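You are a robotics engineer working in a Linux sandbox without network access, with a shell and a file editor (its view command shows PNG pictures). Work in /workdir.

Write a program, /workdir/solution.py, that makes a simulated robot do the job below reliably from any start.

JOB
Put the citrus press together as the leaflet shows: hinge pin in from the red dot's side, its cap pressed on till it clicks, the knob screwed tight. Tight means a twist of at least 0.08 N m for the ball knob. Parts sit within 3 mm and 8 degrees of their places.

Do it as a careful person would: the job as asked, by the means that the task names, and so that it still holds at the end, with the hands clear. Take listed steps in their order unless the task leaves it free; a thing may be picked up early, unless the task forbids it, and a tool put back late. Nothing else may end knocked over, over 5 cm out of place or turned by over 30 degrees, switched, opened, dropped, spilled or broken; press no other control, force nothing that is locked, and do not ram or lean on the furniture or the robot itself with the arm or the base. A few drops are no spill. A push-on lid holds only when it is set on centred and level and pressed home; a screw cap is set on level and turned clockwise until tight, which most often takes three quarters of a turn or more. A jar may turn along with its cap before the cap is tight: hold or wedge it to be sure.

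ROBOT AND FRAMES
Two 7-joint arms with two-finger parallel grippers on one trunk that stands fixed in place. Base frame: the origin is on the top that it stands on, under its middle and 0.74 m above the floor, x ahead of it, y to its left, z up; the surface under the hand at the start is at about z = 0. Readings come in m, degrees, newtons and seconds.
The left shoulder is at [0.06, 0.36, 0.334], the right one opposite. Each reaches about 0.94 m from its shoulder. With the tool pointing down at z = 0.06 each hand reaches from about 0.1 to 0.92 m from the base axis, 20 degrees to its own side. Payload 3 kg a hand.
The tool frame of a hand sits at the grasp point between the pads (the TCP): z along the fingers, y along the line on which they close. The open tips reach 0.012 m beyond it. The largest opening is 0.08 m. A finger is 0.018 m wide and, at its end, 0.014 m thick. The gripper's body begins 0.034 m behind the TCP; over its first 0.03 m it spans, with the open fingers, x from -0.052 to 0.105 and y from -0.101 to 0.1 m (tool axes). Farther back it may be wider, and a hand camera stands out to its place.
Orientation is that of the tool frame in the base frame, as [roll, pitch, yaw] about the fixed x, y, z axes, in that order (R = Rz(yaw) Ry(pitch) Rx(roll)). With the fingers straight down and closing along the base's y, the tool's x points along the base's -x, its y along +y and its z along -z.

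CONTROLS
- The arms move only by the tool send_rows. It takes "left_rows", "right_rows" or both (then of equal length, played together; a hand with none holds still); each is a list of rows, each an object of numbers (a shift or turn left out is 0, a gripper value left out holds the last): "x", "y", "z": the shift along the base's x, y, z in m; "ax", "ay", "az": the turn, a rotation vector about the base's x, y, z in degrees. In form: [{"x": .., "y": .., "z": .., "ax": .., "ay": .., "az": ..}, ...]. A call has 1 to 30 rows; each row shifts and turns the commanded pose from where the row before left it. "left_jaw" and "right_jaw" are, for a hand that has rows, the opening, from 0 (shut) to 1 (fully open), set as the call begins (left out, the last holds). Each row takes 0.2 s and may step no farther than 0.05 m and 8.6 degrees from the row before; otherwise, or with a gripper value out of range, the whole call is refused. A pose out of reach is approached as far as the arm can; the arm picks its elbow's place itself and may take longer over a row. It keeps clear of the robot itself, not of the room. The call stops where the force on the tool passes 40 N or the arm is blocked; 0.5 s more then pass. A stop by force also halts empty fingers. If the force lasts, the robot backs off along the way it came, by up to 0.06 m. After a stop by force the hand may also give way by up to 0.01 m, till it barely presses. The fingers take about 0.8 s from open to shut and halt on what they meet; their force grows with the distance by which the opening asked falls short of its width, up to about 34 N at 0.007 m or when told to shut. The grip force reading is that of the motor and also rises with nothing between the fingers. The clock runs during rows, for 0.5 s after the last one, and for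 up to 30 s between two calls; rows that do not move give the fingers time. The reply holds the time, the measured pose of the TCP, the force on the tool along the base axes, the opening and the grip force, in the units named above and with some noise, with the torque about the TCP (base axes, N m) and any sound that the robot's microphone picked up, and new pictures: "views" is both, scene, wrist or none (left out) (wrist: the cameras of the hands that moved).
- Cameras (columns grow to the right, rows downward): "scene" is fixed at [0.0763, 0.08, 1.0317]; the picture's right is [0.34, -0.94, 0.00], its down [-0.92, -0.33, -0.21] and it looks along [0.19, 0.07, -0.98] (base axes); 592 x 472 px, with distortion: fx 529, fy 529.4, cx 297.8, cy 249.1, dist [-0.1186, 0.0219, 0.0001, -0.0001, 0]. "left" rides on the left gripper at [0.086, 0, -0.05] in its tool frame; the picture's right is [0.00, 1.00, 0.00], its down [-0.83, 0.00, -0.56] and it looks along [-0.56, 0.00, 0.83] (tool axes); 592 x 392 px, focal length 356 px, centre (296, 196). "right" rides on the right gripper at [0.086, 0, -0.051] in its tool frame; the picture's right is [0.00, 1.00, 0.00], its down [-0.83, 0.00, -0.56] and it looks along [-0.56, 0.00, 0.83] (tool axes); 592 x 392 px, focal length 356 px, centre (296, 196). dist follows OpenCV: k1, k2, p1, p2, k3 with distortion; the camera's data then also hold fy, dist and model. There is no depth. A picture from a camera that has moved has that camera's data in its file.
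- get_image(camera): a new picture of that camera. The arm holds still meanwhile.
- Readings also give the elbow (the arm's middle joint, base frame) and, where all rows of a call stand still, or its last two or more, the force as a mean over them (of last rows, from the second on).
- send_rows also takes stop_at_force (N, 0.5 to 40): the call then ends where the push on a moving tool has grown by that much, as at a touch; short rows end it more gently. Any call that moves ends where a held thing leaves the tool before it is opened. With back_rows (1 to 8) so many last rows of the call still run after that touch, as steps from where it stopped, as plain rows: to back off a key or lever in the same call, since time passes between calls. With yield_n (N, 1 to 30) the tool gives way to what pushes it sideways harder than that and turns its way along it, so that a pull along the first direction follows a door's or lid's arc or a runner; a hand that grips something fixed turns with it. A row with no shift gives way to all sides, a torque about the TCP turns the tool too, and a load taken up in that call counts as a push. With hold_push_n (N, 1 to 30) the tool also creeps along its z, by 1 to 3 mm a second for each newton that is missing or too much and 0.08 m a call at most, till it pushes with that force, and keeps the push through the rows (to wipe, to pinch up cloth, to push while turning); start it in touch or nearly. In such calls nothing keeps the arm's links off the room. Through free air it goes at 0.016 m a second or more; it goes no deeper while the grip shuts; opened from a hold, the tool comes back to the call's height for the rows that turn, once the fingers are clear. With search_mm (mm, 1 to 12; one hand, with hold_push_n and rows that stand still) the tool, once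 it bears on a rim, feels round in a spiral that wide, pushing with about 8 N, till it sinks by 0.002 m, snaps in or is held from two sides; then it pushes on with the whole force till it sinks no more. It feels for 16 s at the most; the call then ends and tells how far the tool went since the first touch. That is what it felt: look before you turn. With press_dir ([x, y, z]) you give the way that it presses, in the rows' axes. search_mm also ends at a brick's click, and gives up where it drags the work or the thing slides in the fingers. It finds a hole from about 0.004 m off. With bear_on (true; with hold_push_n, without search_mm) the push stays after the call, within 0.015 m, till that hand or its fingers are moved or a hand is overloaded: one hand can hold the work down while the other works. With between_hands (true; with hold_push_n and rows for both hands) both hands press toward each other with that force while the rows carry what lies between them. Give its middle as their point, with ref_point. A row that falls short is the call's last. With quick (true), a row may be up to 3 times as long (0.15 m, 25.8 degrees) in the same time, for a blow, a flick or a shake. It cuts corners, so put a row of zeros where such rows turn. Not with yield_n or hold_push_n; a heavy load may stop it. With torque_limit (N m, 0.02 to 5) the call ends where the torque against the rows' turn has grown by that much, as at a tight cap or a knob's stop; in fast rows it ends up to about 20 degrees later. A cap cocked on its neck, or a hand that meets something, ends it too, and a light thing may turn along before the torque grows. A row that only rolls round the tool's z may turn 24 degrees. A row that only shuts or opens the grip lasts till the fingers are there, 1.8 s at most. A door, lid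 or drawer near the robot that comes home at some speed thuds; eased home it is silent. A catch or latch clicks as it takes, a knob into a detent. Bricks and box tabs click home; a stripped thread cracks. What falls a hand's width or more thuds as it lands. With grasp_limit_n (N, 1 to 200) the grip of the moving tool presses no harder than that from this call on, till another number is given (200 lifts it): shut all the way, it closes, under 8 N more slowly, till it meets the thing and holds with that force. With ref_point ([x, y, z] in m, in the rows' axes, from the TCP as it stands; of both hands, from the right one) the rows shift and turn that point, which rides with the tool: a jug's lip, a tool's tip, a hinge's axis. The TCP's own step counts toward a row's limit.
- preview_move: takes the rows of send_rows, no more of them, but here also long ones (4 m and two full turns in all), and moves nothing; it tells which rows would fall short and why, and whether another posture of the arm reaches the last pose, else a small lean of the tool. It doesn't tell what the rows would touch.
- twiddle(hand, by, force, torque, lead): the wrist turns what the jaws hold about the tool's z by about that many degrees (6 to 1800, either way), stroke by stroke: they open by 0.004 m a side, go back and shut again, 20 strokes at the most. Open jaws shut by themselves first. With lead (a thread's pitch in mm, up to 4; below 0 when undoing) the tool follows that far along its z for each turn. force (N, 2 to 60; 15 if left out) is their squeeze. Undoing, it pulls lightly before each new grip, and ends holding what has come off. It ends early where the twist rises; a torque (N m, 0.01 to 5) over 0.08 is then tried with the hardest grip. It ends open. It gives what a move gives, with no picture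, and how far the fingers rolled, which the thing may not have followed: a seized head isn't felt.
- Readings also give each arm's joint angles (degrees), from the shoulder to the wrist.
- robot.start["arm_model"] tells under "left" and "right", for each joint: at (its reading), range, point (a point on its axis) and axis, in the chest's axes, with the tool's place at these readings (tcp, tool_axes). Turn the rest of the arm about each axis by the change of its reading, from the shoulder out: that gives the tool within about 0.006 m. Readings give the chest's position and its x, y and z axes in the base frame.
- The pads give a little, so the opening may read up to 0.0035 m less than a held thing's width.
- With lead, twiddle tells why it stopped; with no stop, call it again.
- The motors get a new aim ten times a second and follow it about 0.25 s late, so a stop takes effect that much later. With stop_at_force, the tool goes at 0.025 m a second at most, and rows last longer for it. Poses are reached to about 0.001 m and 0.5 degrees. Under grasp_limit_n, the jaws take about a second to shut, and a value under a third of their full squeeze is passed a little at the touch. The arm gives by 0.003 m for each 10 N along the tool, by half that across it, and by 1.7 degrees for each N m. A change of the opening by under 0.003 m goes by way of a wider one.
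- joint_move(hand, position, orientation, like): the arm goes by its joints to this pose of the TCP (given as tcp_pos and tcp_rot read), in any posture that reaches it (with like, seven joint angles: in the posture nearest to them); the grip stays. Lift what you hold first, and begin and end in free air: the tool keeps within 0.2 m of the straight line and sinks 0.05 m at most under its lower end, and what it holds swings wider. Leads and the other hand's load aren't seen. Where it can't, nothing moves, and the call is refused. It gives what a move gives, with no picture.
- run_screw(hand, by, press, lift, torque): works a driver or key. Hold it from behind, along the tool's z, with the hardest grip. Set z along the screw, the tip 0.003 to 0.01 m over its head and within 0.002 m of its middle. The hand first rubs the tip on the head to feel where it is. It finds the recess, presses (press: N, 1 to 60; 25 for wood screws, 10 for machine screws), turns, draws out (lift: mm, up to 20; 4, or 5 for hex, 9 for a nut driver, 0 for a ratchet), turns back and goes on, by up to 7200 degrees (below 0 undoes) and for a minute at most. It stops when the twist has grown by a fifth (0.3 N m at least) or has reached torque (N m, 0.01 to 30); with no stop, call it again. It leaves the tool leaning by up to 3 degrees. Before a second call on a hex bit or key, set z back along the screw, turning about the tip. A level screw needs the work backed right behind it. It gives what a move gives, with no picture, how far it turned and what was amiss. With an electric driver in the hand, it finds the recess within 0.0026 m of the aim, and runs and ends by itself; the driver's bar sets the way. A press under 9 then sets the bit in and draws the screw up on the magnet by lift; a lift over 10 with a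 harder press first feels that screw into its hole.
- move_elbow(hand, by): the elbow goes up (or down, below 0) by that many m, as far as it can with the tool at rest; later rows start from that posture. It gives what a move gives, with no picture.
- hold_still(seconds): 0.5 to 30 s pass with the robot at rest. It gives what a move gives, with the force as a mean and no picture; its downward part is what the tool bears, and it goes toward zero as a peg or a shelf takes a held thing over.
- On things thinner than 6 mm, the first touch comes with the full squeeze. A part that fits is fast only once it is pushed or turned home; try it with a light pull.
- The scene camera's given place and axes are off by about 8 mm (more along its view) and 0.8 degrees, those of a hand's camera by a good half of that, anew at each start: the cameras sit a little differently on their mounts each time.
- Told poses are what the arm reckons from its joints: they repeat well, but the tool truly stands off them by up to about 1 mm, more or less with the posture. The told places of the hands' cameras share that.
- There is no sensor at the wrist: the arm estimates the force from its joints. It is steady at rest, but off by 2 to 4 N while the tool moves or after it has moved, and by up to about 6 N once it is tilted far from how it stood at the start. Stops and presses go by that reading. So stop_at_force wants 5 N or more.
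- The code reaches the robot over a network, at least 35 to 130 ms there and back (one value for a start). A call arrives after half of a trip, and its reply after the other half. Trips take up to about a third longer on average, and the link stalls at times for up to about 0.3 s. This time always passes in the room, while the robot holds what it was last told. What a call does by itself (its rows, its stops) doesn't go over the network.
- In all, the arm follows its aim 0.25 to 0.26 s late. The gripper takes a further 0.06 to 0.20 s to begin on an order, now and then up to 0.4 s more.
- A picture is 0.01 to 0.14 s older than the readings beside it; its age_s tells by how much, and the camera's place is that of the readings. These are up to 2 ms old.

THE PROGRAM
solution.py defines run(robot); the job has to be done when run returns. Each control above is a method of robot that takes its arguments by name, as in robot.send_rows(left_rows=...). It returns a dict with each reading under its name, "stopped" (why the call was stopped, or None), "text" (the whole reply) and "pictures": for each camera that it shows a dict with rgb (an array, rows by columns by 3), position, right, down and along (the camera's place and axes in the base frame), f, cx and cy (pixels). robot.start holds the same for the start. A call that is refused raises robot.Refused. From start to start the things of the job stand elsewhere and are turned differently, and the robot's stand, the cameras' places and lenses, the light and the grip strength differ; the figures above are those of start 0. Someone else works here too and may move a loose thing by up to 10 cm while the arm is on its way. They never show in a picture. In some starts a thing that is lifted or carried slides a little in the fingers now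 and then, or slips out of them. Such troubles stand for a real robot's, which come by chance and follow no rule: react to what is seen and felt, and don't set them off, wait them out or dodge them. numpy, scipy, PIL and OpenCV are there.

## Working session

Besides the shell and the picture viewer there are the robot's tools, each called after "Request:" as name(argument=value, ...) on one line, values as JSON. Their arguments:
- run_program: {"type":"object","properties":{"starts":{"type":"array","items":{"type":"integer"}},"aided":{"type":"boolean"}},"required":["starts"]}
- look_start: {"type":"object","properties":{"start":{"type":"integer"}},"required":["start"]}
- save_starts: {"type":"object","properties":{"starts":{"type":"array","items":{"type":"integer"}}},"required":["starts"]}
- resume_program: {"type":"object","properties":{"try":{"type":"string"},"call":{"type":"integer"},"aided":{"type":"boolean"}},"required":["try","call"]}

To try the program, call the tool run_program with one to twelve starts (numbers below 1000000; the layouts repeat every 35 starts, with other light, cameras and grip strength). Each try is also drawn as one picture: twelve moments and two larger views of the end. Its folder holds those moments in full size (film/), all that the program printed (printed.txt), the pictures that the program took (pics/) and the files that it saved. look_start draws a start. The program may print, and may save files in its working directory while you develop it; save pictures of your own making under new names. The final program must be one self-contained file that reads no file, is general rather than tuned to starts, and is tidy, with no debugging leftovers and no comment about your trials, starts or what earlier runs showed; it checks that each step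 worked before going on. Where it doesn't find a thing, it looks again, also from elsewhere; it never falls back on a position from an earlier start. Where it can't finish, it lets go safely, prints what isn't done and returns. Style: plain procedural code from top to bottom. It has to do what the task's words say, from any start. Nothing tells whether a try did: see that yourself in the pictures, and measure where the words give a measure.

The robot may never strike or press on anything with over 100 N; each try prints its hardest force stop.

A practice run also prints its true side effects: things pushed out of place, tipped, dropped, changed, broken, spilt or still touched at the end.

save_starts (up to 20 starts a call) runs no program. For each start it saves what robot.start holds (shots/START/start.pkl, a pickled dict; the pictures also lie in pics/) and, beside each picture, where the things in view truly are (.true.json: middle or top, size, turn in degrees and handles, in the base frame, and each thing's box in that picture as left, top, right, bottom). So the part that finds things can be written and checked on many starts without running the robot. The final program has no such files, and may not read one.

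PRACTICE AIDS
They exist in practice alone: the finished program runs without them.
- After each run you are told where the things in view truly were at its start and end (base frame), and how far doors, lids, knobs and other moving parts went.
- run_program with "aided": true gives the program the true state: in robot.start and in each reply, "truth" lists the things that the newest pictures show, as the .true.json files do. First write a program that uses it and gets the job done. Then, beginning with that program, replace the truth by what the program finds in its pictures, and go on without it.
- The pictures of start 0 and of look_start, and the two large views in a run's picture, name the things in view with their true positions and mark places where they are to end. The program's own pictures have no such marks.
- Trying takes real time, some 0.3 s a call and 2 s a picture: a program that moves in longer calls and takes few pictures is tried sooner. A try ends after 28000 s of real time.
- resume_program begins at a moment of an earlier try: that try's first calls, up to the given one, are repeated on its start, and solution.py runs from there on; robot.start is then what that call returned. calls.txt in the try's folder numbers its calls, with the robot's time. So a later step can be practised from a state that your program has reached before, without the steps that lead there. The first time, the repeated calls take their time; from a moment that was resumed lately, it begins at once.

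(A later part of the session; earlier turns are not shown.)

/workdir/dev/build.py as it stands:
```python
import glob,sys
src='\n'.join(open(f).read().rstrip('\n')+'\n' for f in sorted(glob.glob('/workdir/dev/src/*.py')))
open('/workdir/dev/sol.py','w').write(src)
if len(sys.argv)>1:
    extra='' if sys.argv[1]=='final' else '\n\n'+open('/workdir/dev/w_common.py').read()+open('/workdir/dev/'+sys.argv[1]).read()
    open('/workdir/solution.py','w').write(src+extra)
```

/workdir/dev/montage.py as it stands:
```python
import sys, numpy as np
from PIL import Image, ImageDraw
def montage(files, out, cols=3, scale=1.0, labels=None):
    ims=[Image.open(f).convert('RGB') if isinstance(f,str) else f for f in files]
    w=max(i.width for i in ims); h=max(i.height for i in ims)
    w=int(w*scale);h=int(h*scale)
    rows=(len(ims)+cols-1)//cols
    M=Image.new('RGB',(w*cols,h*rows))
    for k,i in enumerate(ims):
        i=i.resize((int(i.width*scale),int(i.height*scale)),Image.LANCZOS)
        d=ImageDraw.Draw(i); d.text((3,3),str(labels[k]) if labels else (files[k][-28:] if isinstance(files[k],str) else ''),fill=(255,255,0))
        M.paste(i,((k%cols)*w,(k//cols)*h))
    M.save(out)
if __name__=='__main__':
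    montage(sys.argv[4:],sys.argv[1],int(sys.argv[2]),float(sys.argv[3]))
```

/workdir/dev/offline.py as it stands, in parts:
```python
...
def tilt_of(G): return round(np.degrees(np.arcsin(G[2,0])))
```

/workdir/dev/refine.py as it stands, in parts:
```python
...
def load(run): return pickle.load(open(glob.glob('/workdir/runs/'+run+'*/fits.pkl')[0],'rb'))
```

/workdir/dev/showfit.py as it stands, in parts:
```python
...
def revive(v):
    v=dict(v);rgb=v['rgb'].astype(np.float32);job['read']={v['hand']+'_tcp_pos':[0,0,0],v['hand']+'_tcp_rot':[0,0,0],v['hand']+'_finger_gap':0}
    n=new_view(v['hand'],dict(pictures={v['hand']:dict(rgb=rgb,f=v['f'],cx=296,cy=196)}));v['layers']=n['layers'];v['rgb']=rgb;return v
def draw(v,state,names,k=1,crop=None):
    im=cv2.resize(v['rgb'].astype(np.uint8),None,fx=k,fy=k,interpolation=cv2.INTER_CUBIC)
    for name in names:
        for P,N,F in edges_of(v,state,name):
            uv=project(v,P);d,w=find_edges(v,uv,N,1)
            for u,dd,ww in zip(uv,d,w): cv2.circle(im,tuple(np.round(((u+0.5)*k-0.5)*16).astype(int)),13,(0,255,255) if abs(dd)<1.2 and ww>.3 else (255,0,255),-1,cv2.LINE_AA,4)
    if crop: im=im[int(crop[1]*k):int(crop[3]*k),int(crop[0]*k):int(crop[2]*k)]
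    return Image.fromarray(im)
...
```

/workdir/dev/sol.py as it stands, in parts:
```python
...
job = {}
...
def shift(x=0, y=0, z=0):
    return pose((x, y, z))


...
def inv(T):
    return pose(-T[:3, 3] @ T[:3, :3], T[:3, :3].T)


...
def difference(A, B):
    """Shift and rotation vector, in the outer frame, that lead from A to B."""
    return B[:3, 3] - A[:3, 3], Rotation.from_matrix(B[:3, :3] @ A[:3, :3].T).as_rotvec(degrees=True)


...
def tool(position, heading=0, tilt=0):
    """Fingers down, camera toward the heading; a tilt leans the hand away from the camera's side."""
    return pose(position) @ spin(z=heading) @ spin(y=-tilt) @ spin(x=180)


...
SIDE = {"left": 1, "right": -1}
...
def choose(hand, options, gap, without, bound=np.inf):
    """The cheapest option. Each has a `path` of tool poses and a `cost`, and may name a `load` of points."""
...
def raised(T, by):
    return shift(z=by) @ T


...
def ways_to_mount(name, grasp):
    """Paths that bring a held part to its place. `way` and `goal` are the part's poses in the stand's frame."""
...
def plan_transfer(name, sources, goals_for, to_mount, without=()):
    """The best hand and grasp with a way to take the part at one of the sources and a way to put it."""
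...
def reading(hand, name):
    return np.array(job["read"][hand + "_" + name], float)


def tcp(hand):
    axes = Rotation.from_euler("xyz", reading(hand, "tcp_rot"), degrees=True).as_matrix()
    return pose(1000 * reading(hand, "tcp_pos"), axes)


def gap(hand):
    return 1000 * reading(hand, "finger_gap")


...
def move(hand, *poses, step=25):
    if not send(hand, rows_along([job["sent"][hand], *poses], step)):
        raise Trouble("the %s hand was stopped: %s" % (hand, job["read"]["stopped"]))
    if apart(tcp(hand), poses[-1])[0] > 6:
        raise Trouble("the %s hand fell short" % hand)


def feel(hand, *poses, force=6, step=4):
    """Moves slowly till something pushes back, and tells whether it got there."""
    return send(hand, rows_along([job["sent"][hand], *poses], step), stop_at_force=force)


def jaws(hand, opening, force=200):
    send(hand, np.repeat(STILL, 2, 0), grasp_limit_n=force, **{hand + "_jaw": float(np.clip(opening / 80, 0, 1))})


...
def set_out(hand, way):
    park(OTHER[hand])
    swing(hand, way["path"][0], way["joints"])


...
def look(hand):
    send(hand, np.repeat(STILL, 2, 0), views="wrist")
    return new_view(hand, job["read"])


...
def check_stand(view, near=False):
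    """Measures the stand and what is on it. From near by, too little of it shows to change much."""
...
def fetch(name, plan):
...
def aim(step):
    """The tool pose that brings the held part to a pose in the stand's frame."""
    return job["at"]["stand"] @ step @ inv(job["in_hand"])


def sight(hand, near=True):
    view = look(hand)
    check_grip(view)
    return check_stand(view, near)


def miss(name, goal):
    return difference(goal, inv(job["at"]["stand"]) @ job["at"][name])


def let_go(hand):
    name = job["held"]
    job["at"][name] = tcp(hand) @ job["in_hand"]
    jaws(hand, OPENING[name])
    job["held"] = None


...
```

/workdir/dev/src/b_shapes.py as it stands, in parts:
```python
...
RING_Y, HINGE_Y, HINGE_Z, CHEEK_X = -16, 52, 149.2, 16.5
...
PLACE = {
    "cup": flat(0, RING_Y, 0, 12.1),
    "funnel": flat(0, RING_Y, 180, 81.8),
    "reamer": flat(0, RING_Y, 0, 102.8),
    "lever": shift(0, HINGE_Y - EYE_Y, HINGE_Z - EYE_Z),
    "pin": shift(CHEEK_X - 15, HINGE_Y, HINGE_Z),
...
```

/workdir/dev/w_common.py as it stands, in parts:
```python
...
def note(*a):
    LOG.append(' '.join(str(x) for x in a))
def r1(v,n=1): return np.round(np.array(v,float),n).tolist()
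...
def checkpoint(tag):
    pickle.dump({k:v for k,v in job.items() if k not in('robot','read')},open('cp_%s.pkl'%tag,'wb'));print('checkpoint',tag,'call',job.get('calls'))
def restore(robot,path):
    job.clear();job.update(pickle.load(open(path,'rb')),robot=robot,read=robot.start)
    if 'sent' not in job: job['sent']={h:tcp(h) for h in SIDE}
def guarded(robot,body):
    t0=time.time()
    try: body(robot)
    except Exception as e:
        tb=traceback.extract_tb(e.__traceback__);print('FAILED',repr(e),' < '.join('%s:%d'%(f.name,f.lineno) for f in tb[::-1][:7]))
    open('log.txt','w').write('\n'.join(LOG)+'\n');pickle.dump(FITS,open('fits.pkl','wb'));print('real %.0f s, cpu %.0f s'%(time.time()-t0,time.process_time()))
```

View /workdir/dev/m1.png

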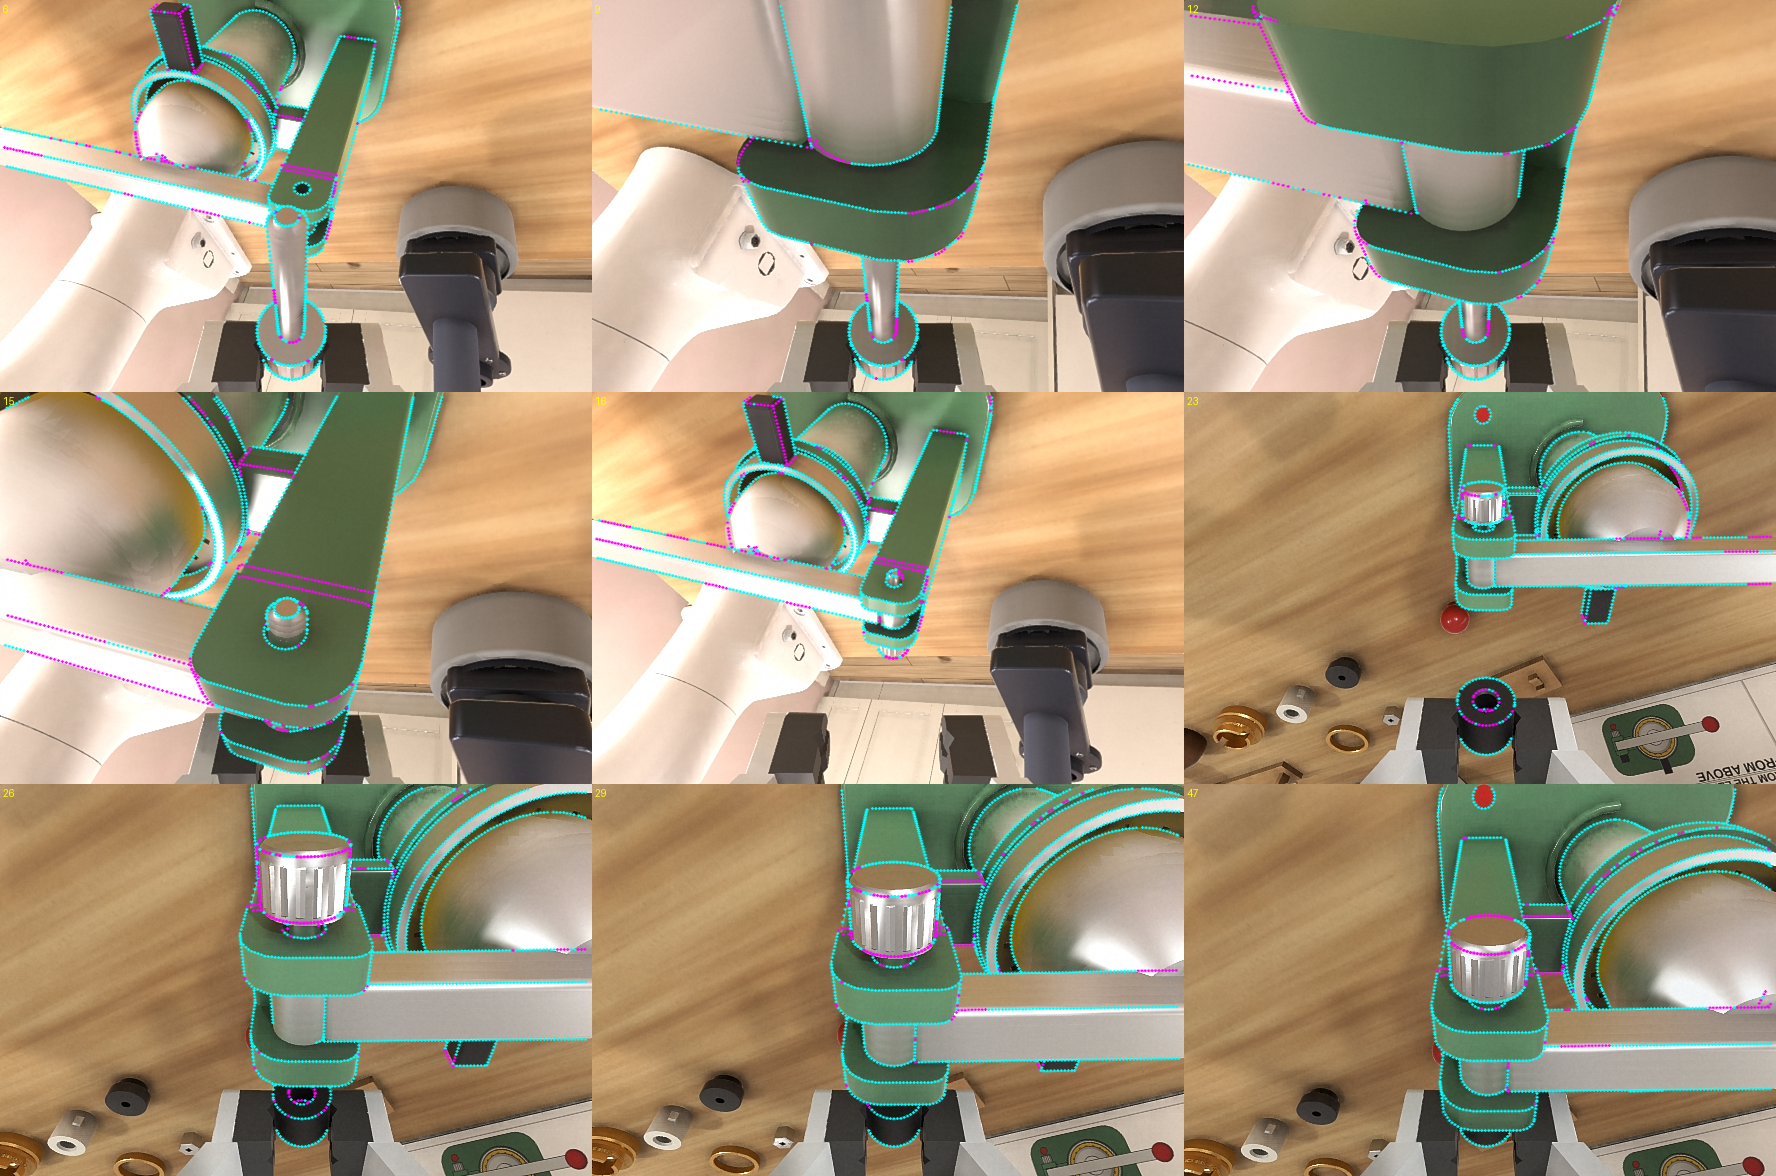

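```bash
cd /workdir/dev && tail -3 ../runs/017_start12/calls.txt; cat > w_cap.py <<'EOF'
def body(robot):
    restore(robot,'/workdir/runs/017_start12/cp_cap_near.pkl');job['sent']={h:tcp(h) for h in SIDE}
    plan=job['plan'];hand=plan['hand'];goal=plan['put']['goal']
    let_go(hand);job['mounted'].append('cap');move(hand,shift(z=45)@tcp(hand));move(hand,plan['put']['path'][0]);check_stand(look(hand));print('cap',r1(miss('cap',goal)),'pin',r1(miss('pin',PLACE['pin'])[0]))
    S=job['at']['stand'];opts=[]
    for heading in(90,270):
        for tilt in(-30,-15,0,15,30,45):
            G=S@tool((-1.3,HINGE_Y,HINGE_Z+3),heading,tilt)
            opts.append(dict(cost=abs(tilt)/40,path=[raised(G,55),G]))
    best=min(filter(None,[choose(h,opts,80,[]) for h in SIDE]),key=lambda o:o['cost']);hand=best['hand'];print(hand,best['cost'])
    jaws(hand,80);set_out(hand,best);check_stand(look(hand))
    G=job['at']['stand']@inv(S)@best['path'][1]
    move(hand,raised(G,25));print(feel(hand,G));check_stand(look(hand),True)
    for f in(5,10,15,20,25,200):
        jaws(hand,0,f);print(f,r1(gap(hand)),job['read'][hand+'_finger_force'],r1(reading(hand,'ft_force')),[l for l in job['read']['text'].split('\n') if 'sound' in l.lower() or 'click' in l.lower()],[k for k in job['read'] if 'sound' in k])
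    check_stand(look(hand),True)
    jaws(hand,80);move(hand,raised(G,55));check_stand(look(hand));print('cap',r1(miss('cap',goal)),'pin',r1(miss('pin',PLACE['pin'])[0]))
    checkpoint('cap_done')
    name='knob';plan=plan_transfer(name,[job['at'][name]],lambda g:ways_to_mount(name,g),True)
    note('PLAN',name,plan['hand'],offline.tilt_of(plan['grasp']),plan['cost'])
    fetch(name,plan);hand,put=plan['hand'],plan['put'];goal=put['goal']
    set_out(hand,put);sight(hand,False);job['plan']=plan
    move(hand,aim(put['way'][0]));sight(hand);move(hand,aim(shift(z=18)@goal));sight(hand);checkpoint('knob_near')
    print(feel(hand,aim(shift(z=0)@goal),force=5,step=1));sight(hand);print(r1(miss(name,goal)),r1(reading(hand,'ft_force')))
    checkpoint('knob_on')
def run(robot): guarded(robot,body)
EOF
python3 build.py w_cap.py
```

```text
211 343.1 s send_rows
212 345.5 s send_rows
213 346.4 s send_rows
```

Request:
resume_program(try="017_start12", call=213)

```text
start 12: the program ran to its end; ended at 432 s after 51 calls; force stops 0; side effects: cp knob is still touched; picture: runs/018_start12/film.png
truly, at the start (base frame, m): green press stand middle [0.213, 0.081, 0.08], turned 154.0 degrees; juice cup middle [0.281, 0.397, 0.031], turned -148.0 degrees; juice funnel middle [0.43, 0.365, 0.016], turned -171.0 degrees; reamer cone middle [0.413, 0.087, 0.018], turned -56.0 degrees; press lever middle [0.329, 0.252, 0.031], turned -94.0 degrees; hinge pin middle [0.433, -0.069, 0.02], turned -74.0 degrees; pin cap middle [0.428, -0.017, 0.02], turned 72.0 degrees; ball knob middle [0.304, -0.052, 0.015], turned 48.0 degrees; citrus press leaflet middle [0.617, 0.183, 0.133], turned -92.0 degrees; pin rest middle [0.431, -0.051, 0.01], turned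 -85.0 degrees; hexagon drive nut middle [0.41, -0.2, 0.007], turned -80.0 degrees; guide bush middle [0.32, -0.2, 0.009], turned -90.0 degrees; brass band middle [0.43, -0.285, 0.004], turned -90.0 degrees
truly, at the end (base frame, m): green press stand middle [0.213, 0.08, 0.08], turned 154.0 degrees; juice funnel middle [0.232, 0.088, 0.098], turned -25.0 degrees; reamer cone middle [0.22, 0.094, 0.121], turned 139.0 degrees; press lever middle [0.229, 0.113, 0.137], turned 154.0 degrees; hinge pin middle [0.189, 0.035, 0.149], turned -123.0 degrees; pin cap middle [0.22, 0.021, 0.019], turned -22.0 degrees; ball knob middle [0.266, 0.188, 0.18], turned -101.0 degrees; pin rest middle [0.431, -0.051, 0.01], turned -85.0 degrees; citrus press leaflet middle [0.617, 0.183, 0.133], turned -92.0 degrees; guide bush middle [0.32, -0.2, 0.009], turned -90.0 degrees
cap [[0.8, 0.6, -0.2], [0.1, -1.6, 0.1]] pin [4.5, 0.2, -0.5]
left 2.7533193691529707
True
5 53.8 4.7 [-5.9, 0.0, -0.6] [] []
10 53.8 8.4 [-7.0, 1.6, 2.6] [] []
15 53.5 13.1 [-5.4, 0.4, -0.8] [] []
20 53.5 16.8 [-4.2, 1.3, -0.4] [] []
25 53.2 22.6 [-5.5, 3.4, 1.5] [] []
200 53.2 27.8 [-5.3, 1.3, -0.4] [] []
cap [[0.5, 0.6, -0.2], [0.1, -1.6, 0.1]] pin [0.6, 0.1, -0.5]
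checkpoint cap_done call 225
checkpoint knob_near call 248
False
[[0.4, 0.0, 10.6], [-0.4, 0.1, -0.2]] [0.0, -2.2, 1.6]
checkpoint knob_on call 250
real 88 s, cpu 8 s
```

```bash
cd /workdir/dev && grep -v "swing\|FIT" ../runs/018_start12/log.txt | cut -c1-230 | head -22; python3 - <<'EOF'
from refine import *
F=load('018_start12');I=[i for i,f in enumerate(F) if 'stand' in f[1] and f[3]==7];print(I)
I=I[:9]
montage([draw(revive(F[i][0][0]),F[i][5][0],['pin','cap','knob']) for i in I],'m1.png',3,1,I)
EOF
```

```text
#200 348s body/let_go/jaws r {'right_rows': '2 rows sum [0.0, 0.0, 0.0, 0.0, 0.0, 0.0]', 'grasp_limit_n': 200, 'right_jaw': 0.375} -> [213.6, 21.8, 157.2] gap 30.5 F [0.3, -1.8, 0.9]  heard: thud
#201 349s guarded/body/move r {'right_rows': '2 rows sum [-0.1, 0.1, 45.0, 0.0, 0.0, 0.0]'} -> [213.4, 21.8, 202.2] gap 30.5 F [-0.1, 0.2, -1.3] 
#202 350s guarded/body/move r {'right_rows': '2 rows sum [-10.8, 5.9, 22.0, 0.4, 0.8, 0.2]'} -> [202.3, 27.9, 224.1] gap 30.5 F [0.8, -0.4, 1.4] 
#203 350s guarded/body/look r {'right_rows': '2 rows sum [0.0, 0.0, 0.0, 0.0, 0.0, 0.0]', 'views': 'wrist'} -> [202.3, 27.9, 223.9] gap 30.5 F [0.6, -0.4, 1.2] 
#204 353s guarded/body/jaws l {'left_rows': '2 rows sum [0.0, 0.0, 0.0, 0.0, 0.0, 0.0]', 'grasp_limit_n': 200, 'left_jaw': 1.0} -> [171.1, 883.4, 442.8] gap 79.5 F [-0.8, -1.4, -0.4] 
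#212 369s guarded/body/look l {'left_rows': '2 rows sum [0.0, 0.0, 0.0, 0.0, 0.0, 0.0]', 'views': 'wrist'} -> [191.1, 34.0, 207.1] gap 79.5 F [0.5, -1.0, 0.2] 
#213 370s guarded/body/move l {'left_rows': '2 rows sum [0.8, -0.2, -30.2, 0.0, -0.1, -0.2]'} -> [192.2, 33.9, 176.9] gap 79.5 F [-1.2, 0.5, 0.6] 
#214 372s guarded/body/feel l {'left_rows': '7 rows sum [-0.2, -0.1, -25.0, -0.1, 0.0, 0.0]', 'stop_at_force': 6} -> [192.6, 33.1, 152.1] gap 79.5 F [0.8, -0.7, 0.6] 
#215 373s guarded/body/look l {'left_rows': '2 rows sum [0.0, 0.0, 0.0, 0.0, 0.0, 0.0]', 'views': 'wrist'} -> [192.6, 33.2, 152.2] gap 79.5 F [1.0, -0.6, 0.4] 
#216 377s guarded/body/jaws l {'left_rows': '2 rows sum [0.0, 0.0, 0.0, 0.0, 0.0, 0.0]', 'grasp_limit_n': 5, 'left_jaw': 0.0} -> [190.4, 34.5, 151.6] gap 53.8 F [-5.9, 0.0, -0.6] 
#217 378s guarded/body/jaws l {'left_rows': '2 rows sum [0.0, 0.0, 0.0, 0.0, 0.0, 0.0]', 'grasp_limit_n': 10, 'left_jaw': 0.0} -> [190.5, 34.3, 151.7] gap 53.8 F [-7.0, 1.6, 2.6] 
#218 379s guarded/body/jaws l {'left_rows': '2 rows sum [0.0, 0.0, 0.0, 0.0, 0.0, 0.0]', 'grasp_limit_n': 15, 'left_jaw': 0.0} -> [190.3, 34.4, 151.6] gap 53.5 F [-5.4, 0.4, -0.8] 
#219 380s guarded/body/jaws l {'left_rows': '2 rows sum [0.0, 0.0, 0.0, 0.0, 0.0, 0.0]', 'grasp_limit_n': 20, 'left_jaw': 0.0} -> [190.1, 34.5, 151.5] gap 53.5 F [-4.2, 1.3, -0.4] 
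#220 381s guarded/body/jaws l {'left_rows': '2 rows sum [0.0, 0.0, 0.0, 0.0, 0.0, 0.0]', 'grasp_limit_n': 25, 'left_jaw': 0.0} -> [190.5, 34.3, 151.6] gap 53.2 F [-5.5, 3.4, 1.5] 
#221 382s guarded/body/jaws l {'left_rows': '2 rows sum [0.0, 0.0, 0.0, 0.0, 0.0, 0.0]', 'grasp_limit_n': 200, 'left_jaw': 0.0} -> [190.0, 34.7, 151.4] gap 53.2 F [-5.3, 1.3, -0.4] 
#222 383s guarded/body/look l {'left_rows': '2 rows sum [0.0, 0.0, 0.0, 0.0, 0.0, 0.0]', 'views': 'wrist'} -> [190.0, 34.7, 151.4] gap 53.2 F [-5.2, 1.3, -0.2] 
#223 386s guarded/body/jaws l {'left_rows': '2 rows sum [0.0, 0.0, 0.0, 0.0, 0.0, 0.0]', 'grasp_limit_n': 200, 'left_jaw': 1.0} -> [189.1, 35.2, 151.2] gap 80.1 F [-0.4, -0.3, 0.4] 
#224 388s guarded/body/move l {'left_rows': '3 rows sum [-0.3, 0.1, 54.9, 0.0, 0.0, -0.1]'} -> [191.6, 33.6, 206.7] gap 80.1 F [1.0, -0.8, -0.1] 
#225 389s guarded/body/look l {'left_rows': '2 rows sum [0.0, 0.0, 0.0, 0.0, 0.0, 0.0]', 'views': 'wrist'} -> [191.6, 33.6, 206.6] gap 80.1 F [0.9, -1.2, -0.4] 
PLAN knob right 0 2.763380957486836
#226 392s body/fetch/jaws r {'right_rows': '2 rows sum [0.0, 0.0, 0.0, 0.0, 0.0, 0.0]', 'grasp_limit_n': 200, 'right_jaw': 0.575} -> [419.0, -611.7, 465.0] gap 46.5 F [1.6, 0.3, -0.5] 
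#233 407s body/fetch/look r {'right_rows': '2 rows sum [0.0, 0.0, 0.0, 0.0, 0.0, 0.0]', 'views': 'wrist'} -> [306.5, -49.0, 96.8] gap 46.5 F [1.5, -0.7, 0.9] 
[0, 1, 2, 3, 4, 11, 14, 17, 20]
```

View /workdir/dev/m1.png

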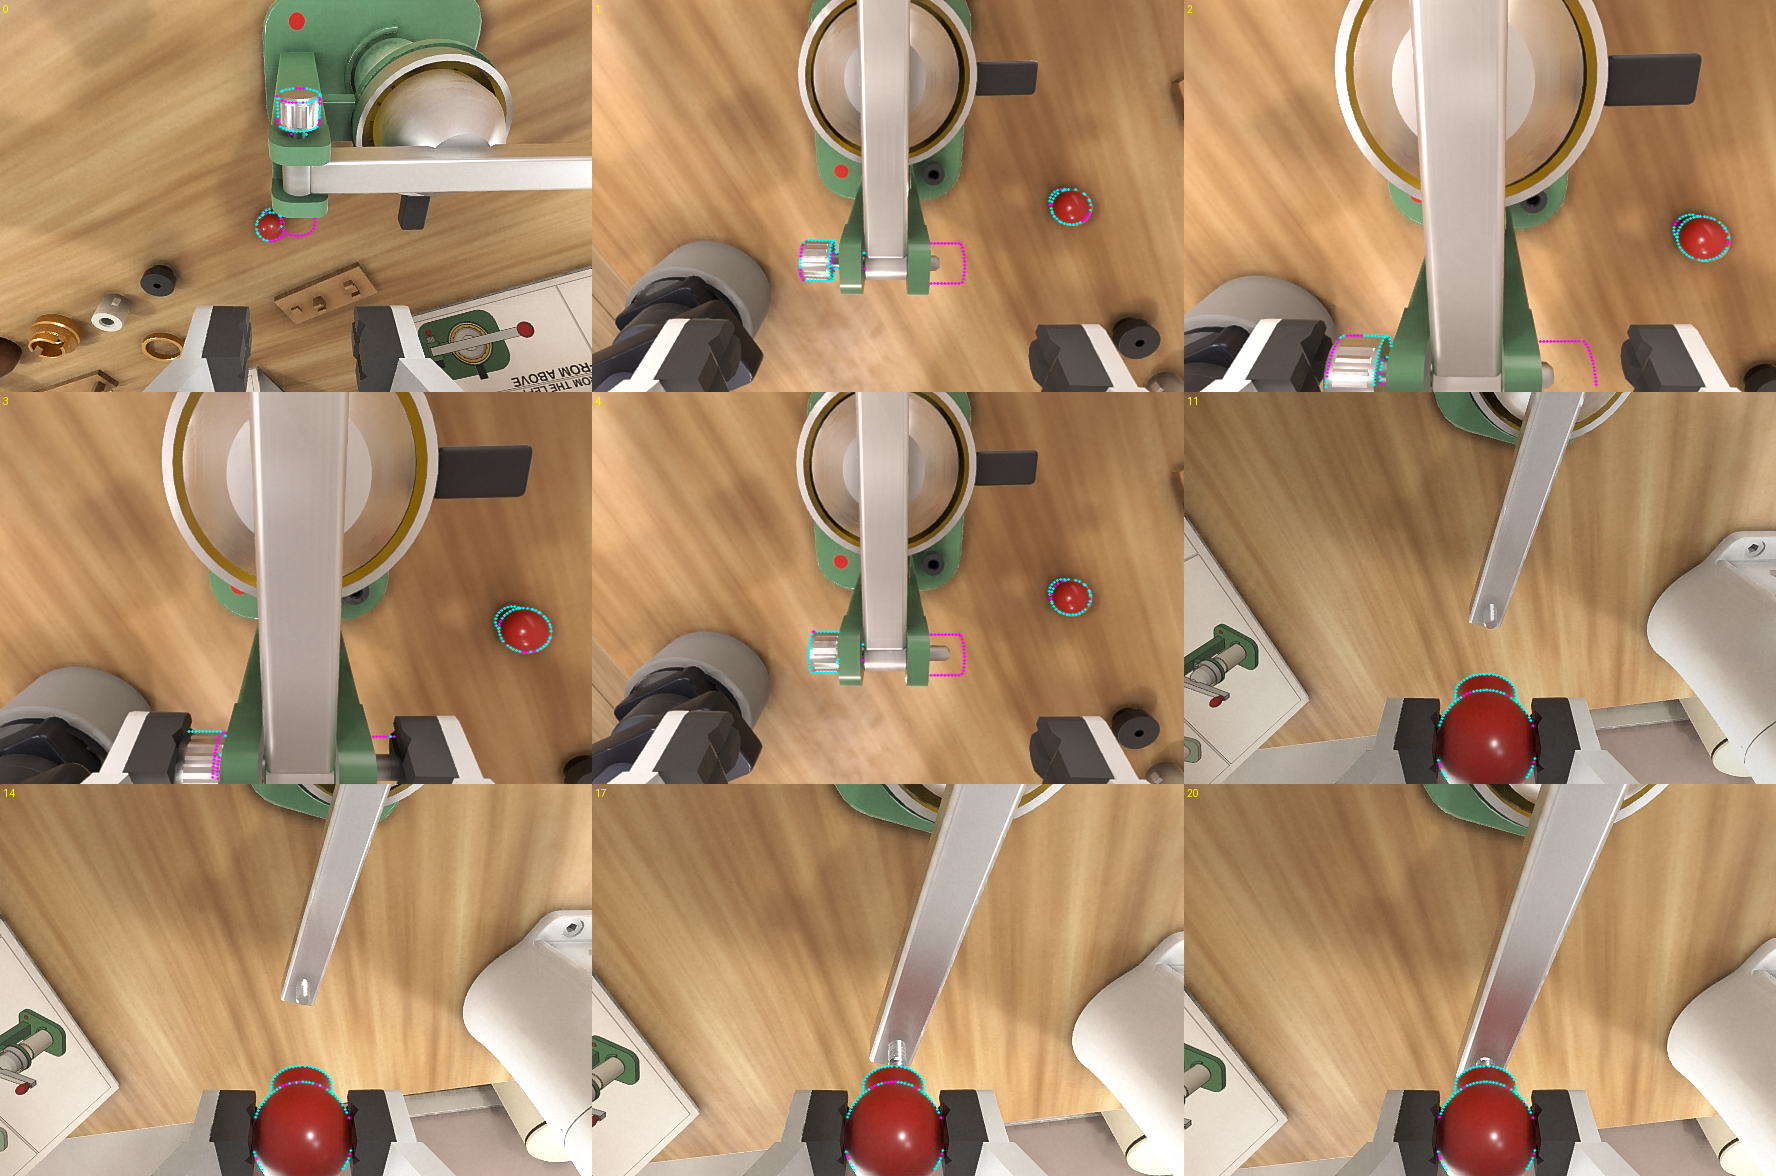

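```bash
cd /workdir/dev && cat > w_cap.py <<'EOF'
def heard(): return [l for l in job['read']['text'].split('\n') if 'heard' in l.lower()]
def report(tag,hand,name,goal):
    h=heard();S=job['at']['stand'];sight(hand);print(tag,r1(miss(name,goal)[0],1),'F',r1(reading(hand,'ft_force')@S[:3,:3]),'stand',r1(difference(S0,job['at']['stand'])[0]@S[:3,:3]),*(['pin',r1(miss('pin',PLACE['pin'])[0])] if name=='cap' else []),h)
def body(robot):
    global S0
    restore(robot,'/workdir/runs/017_start12/cp_pin_done.pkl');job['sent']={h:tcp(h) for h in SIDE};job['held']='pin';job['mounted'].remove('pin')
    plan=job['plan'];hand=plan['hand'];goal=plan['put']['goal'];sight(hand);S0=job['at']['stand'];T=aim(goal)
    for d in(3,2,1,0,-1,-2):
        move(hand,shift(*S0[:3,0]*d)@T,step=.5);report(d,hand,'pin',goal)
    move(hand,T)
    let_go(hand);job['mounted'].append('pin');move(hand,shift(z=45)@tcp(hand));move(hand,job['plan']['put']['path'][0]);check_stand(look(hand));print('pin',r1(miss('pin',goal)))
    checkpoint('pin_done');name='cap'
    plan=plan_transfer(name,[job['at'][name]],lambda g:ways_to_mount(name,g),True)
    fetch(name,plan);hand,put=plan['hand'],plan['put'];way,goal=put['way'],put['goal']
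    set_out(hand,put);sight(hand,False);job['plan']=plan
    move(hand,aim(way[0]),aim(shift(-16)@goal));S0=job['at']['stand'];report('out',hand,'cap',goal);checkpoint('cap_near');T=aim(goal)
    for d in(-9,-7,-5,-4,-3,-2,-1,0,1,2,3):
        move(hand,shift(*S0[:3,0]*d)@T,step=1);report(d,hand,'cap',goal)
def run(robot): guarded(robot,body)
EOF
python3 build.py w_cap.py
```

```text
(no output)
```

Request:
resume_program(try="017_start12", call=172)

```text
start 12: the program ran to its end; ended at 364 s after 56 calls; force stops 0; side effects: cp base is still touched; cp cap is still touched; picture: runs/019_start12/film.png
truly, at the start (base frame, m): green press stand middle [0.213, 0.081, 0.08], turned 154.0 degrees; juice cup middle [0.281, 0.397, 0.031], turned -148.0 degrees; juice funnel middle [0.43, 0.365, 0.016], turned -171.0 degrees; reamer cone middle [0.413, 0.087, 0.018], turned -56.0 degrees; press lever middle [0.329, 0.252, 0.031], turned -94.0 degrees; hinge pin middle [0.433, -0.069, 0.02], turned -74.0 degrees; pin cap middle [0.428, -0.017, 0.02], turned 72.0 degrees; ball knob middle [0.304, -0.052, 0.015], turned 48.0 degrees; citrus press leaflet middle [0.617, 0.183, 0.133], turned -92.0 degrees; pin rest middle [0.431, -0.051, 0.01], turned -85.0 degrees; hexagon drive nut middle [0.41, -0.2, 0.007], turned -80.0 degrees; guide bush middle [0.32, -0.2, 0.009], turned -90.0 degrees; brass band middle [0.43, -0.285, 0.004], turned -90.0 degrees
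truly, at the end (base frame, m): green press stand middle [0.212, 0.081, 0.08], turned 153.0 degrees; juice cup middle [0.22, 0.095, 0.044], turned 173.0 degrees; juice funnel middle [0.231, 0.089, 0.099], turned -25.0 degrees; reamer cone middle [0.218, 0.095, 0.121], turned 139.0 degrees; press lever middle [0.227, 0.114, 0.137], turned 154.0 degrees; hinge pin middle [0.185, 0.036, 0.15], turned 158.0 degrees; pin cap middle [0.209, 0.024, 0.151], turned -163.0 degrees; pin rest middle [0.432, -0.051, 0.01], turned -85.0 degrees; guide bush middle [0.32, -0.2, 0.009], turned -90.0 degrees; hexagon drive nut middle [0.41, -0.2, 0.007], turned -80.0 degrees; burr ring middle [0.335, -0.28, 0.014], turned -55.0 degrees; brass band middle [0.43, -0.285, 0.004], turned -90.0 degrees; citrus press leaflet middle [0.617, 0.183, 0.133], turned -92.0 degrees; mill foot middle [0.34, -0.38, 0.015], turned -90.0 degrees
3 [3.5, -0.1, -0.1] F [1.9, 1.3, 0.4] stand [-0.0, 0.2, -0.1] []
2 [2.0, 0.2, -0.0] F [2.4, 1.4, -0.2] stand [-0.2, -0.2, -0.0] []
1 [1.1, -0.2, -0.1] F [1.5, 2.0, 0.8] stand [-0.1, -0.3, -0.0] []
0 [0.3, -0.2, 0.0] F [2.7, 1.2, 0.3] stand [-0.2, -0.0, -0.0] []
-1 [0.2, -0.2, 0.1] F [4.3, 0.0, -0.5] stand [-0.3, 0.0, -0.0] []
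-2 [0.1, -0.2, -0.1] F [6.1, 1.9, 2.3] stand [-0.9, 0.1, 0.1] []
pin [[-0.3, 0.0, 0.2], [-0.2, 0.3, -0.2]]
checkpoint pin_done call 194
out [-16.0, 0.0, -0.6] F [0.4, 2.4, 0.9] stand [0.3, 0.2, -0.1] pin [1.2, 0.0, 0.2] []
checkpoint cap_near call 210
-9 [-9.1, 0.1, -0.1] F [0.0, 1.9, 1.6] stand [0.1, 0.0, 0.1] pin [1.2, 0.0, 0.2] []
-7 [-6.6, -0.2, -0.3] F [-0.1, 2.5, 1.0] stand [0.3, -0.1, -0.1] pin [1.2, 0.0, 0.2] []
-5 [-5.1, 0.3, -0.4] F [-0.5, 2.3, 1.1] stand [-0.1, -0.0, 0.2] pin [1.7, -0.0, 0.2] []
-4 [-4.2, 0.6, -0.5] F [0.1, 3.1, 0.6] stand [0.3, 0.1, 0.3] pin [1.2, -0.0, 0.2] []
-3 [-2.9, 0.0, -0.5] F [-0.9, 3.8, 0.1] stand [0.2, 0.2, 0.1] pin [1.2, -0.0, 0.2] []
-2 [-2.0, 0.4, -0.6] F [-0.6, 3.0, 0.3] stand [0.1, 0.3, 0.1] pin [0.7, -0.0, 0.2] []
-1 [-0.9, -0.2, -0.7] F [-1.7, 2.0, 0.7] stand [0.0, -0.1, 0.2] pin [1.8, 0.0, 0.2] []
0 [-0.9, 0.0, -0.2] F [-4.7, 0.9, -0.6] stand [-0.1, -0.1, 0.2] pin [1.9, 0.0, 0.2] []
1 [-0.7, 0.1, 0.2] F [-6.3, -0.3, -0.7] stand [0.6, 0.3, 0.1] pin [0.6, 0.0, 0.2] []
2 [-0.3, 0.1, 0.5] F [-7.8, 0.8, 2.0] stand [0.5, 0.2, -0.1] pin [0.9, 0.0, 0.2] []
3 [0.0, 0.0, 0.8] F [-7.6, -1.1, 2.7] stand [1.0, 0.5, 0.1] pin [1.3, 0.0, 0.2] []
real 151 s, cpu 21 s
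```

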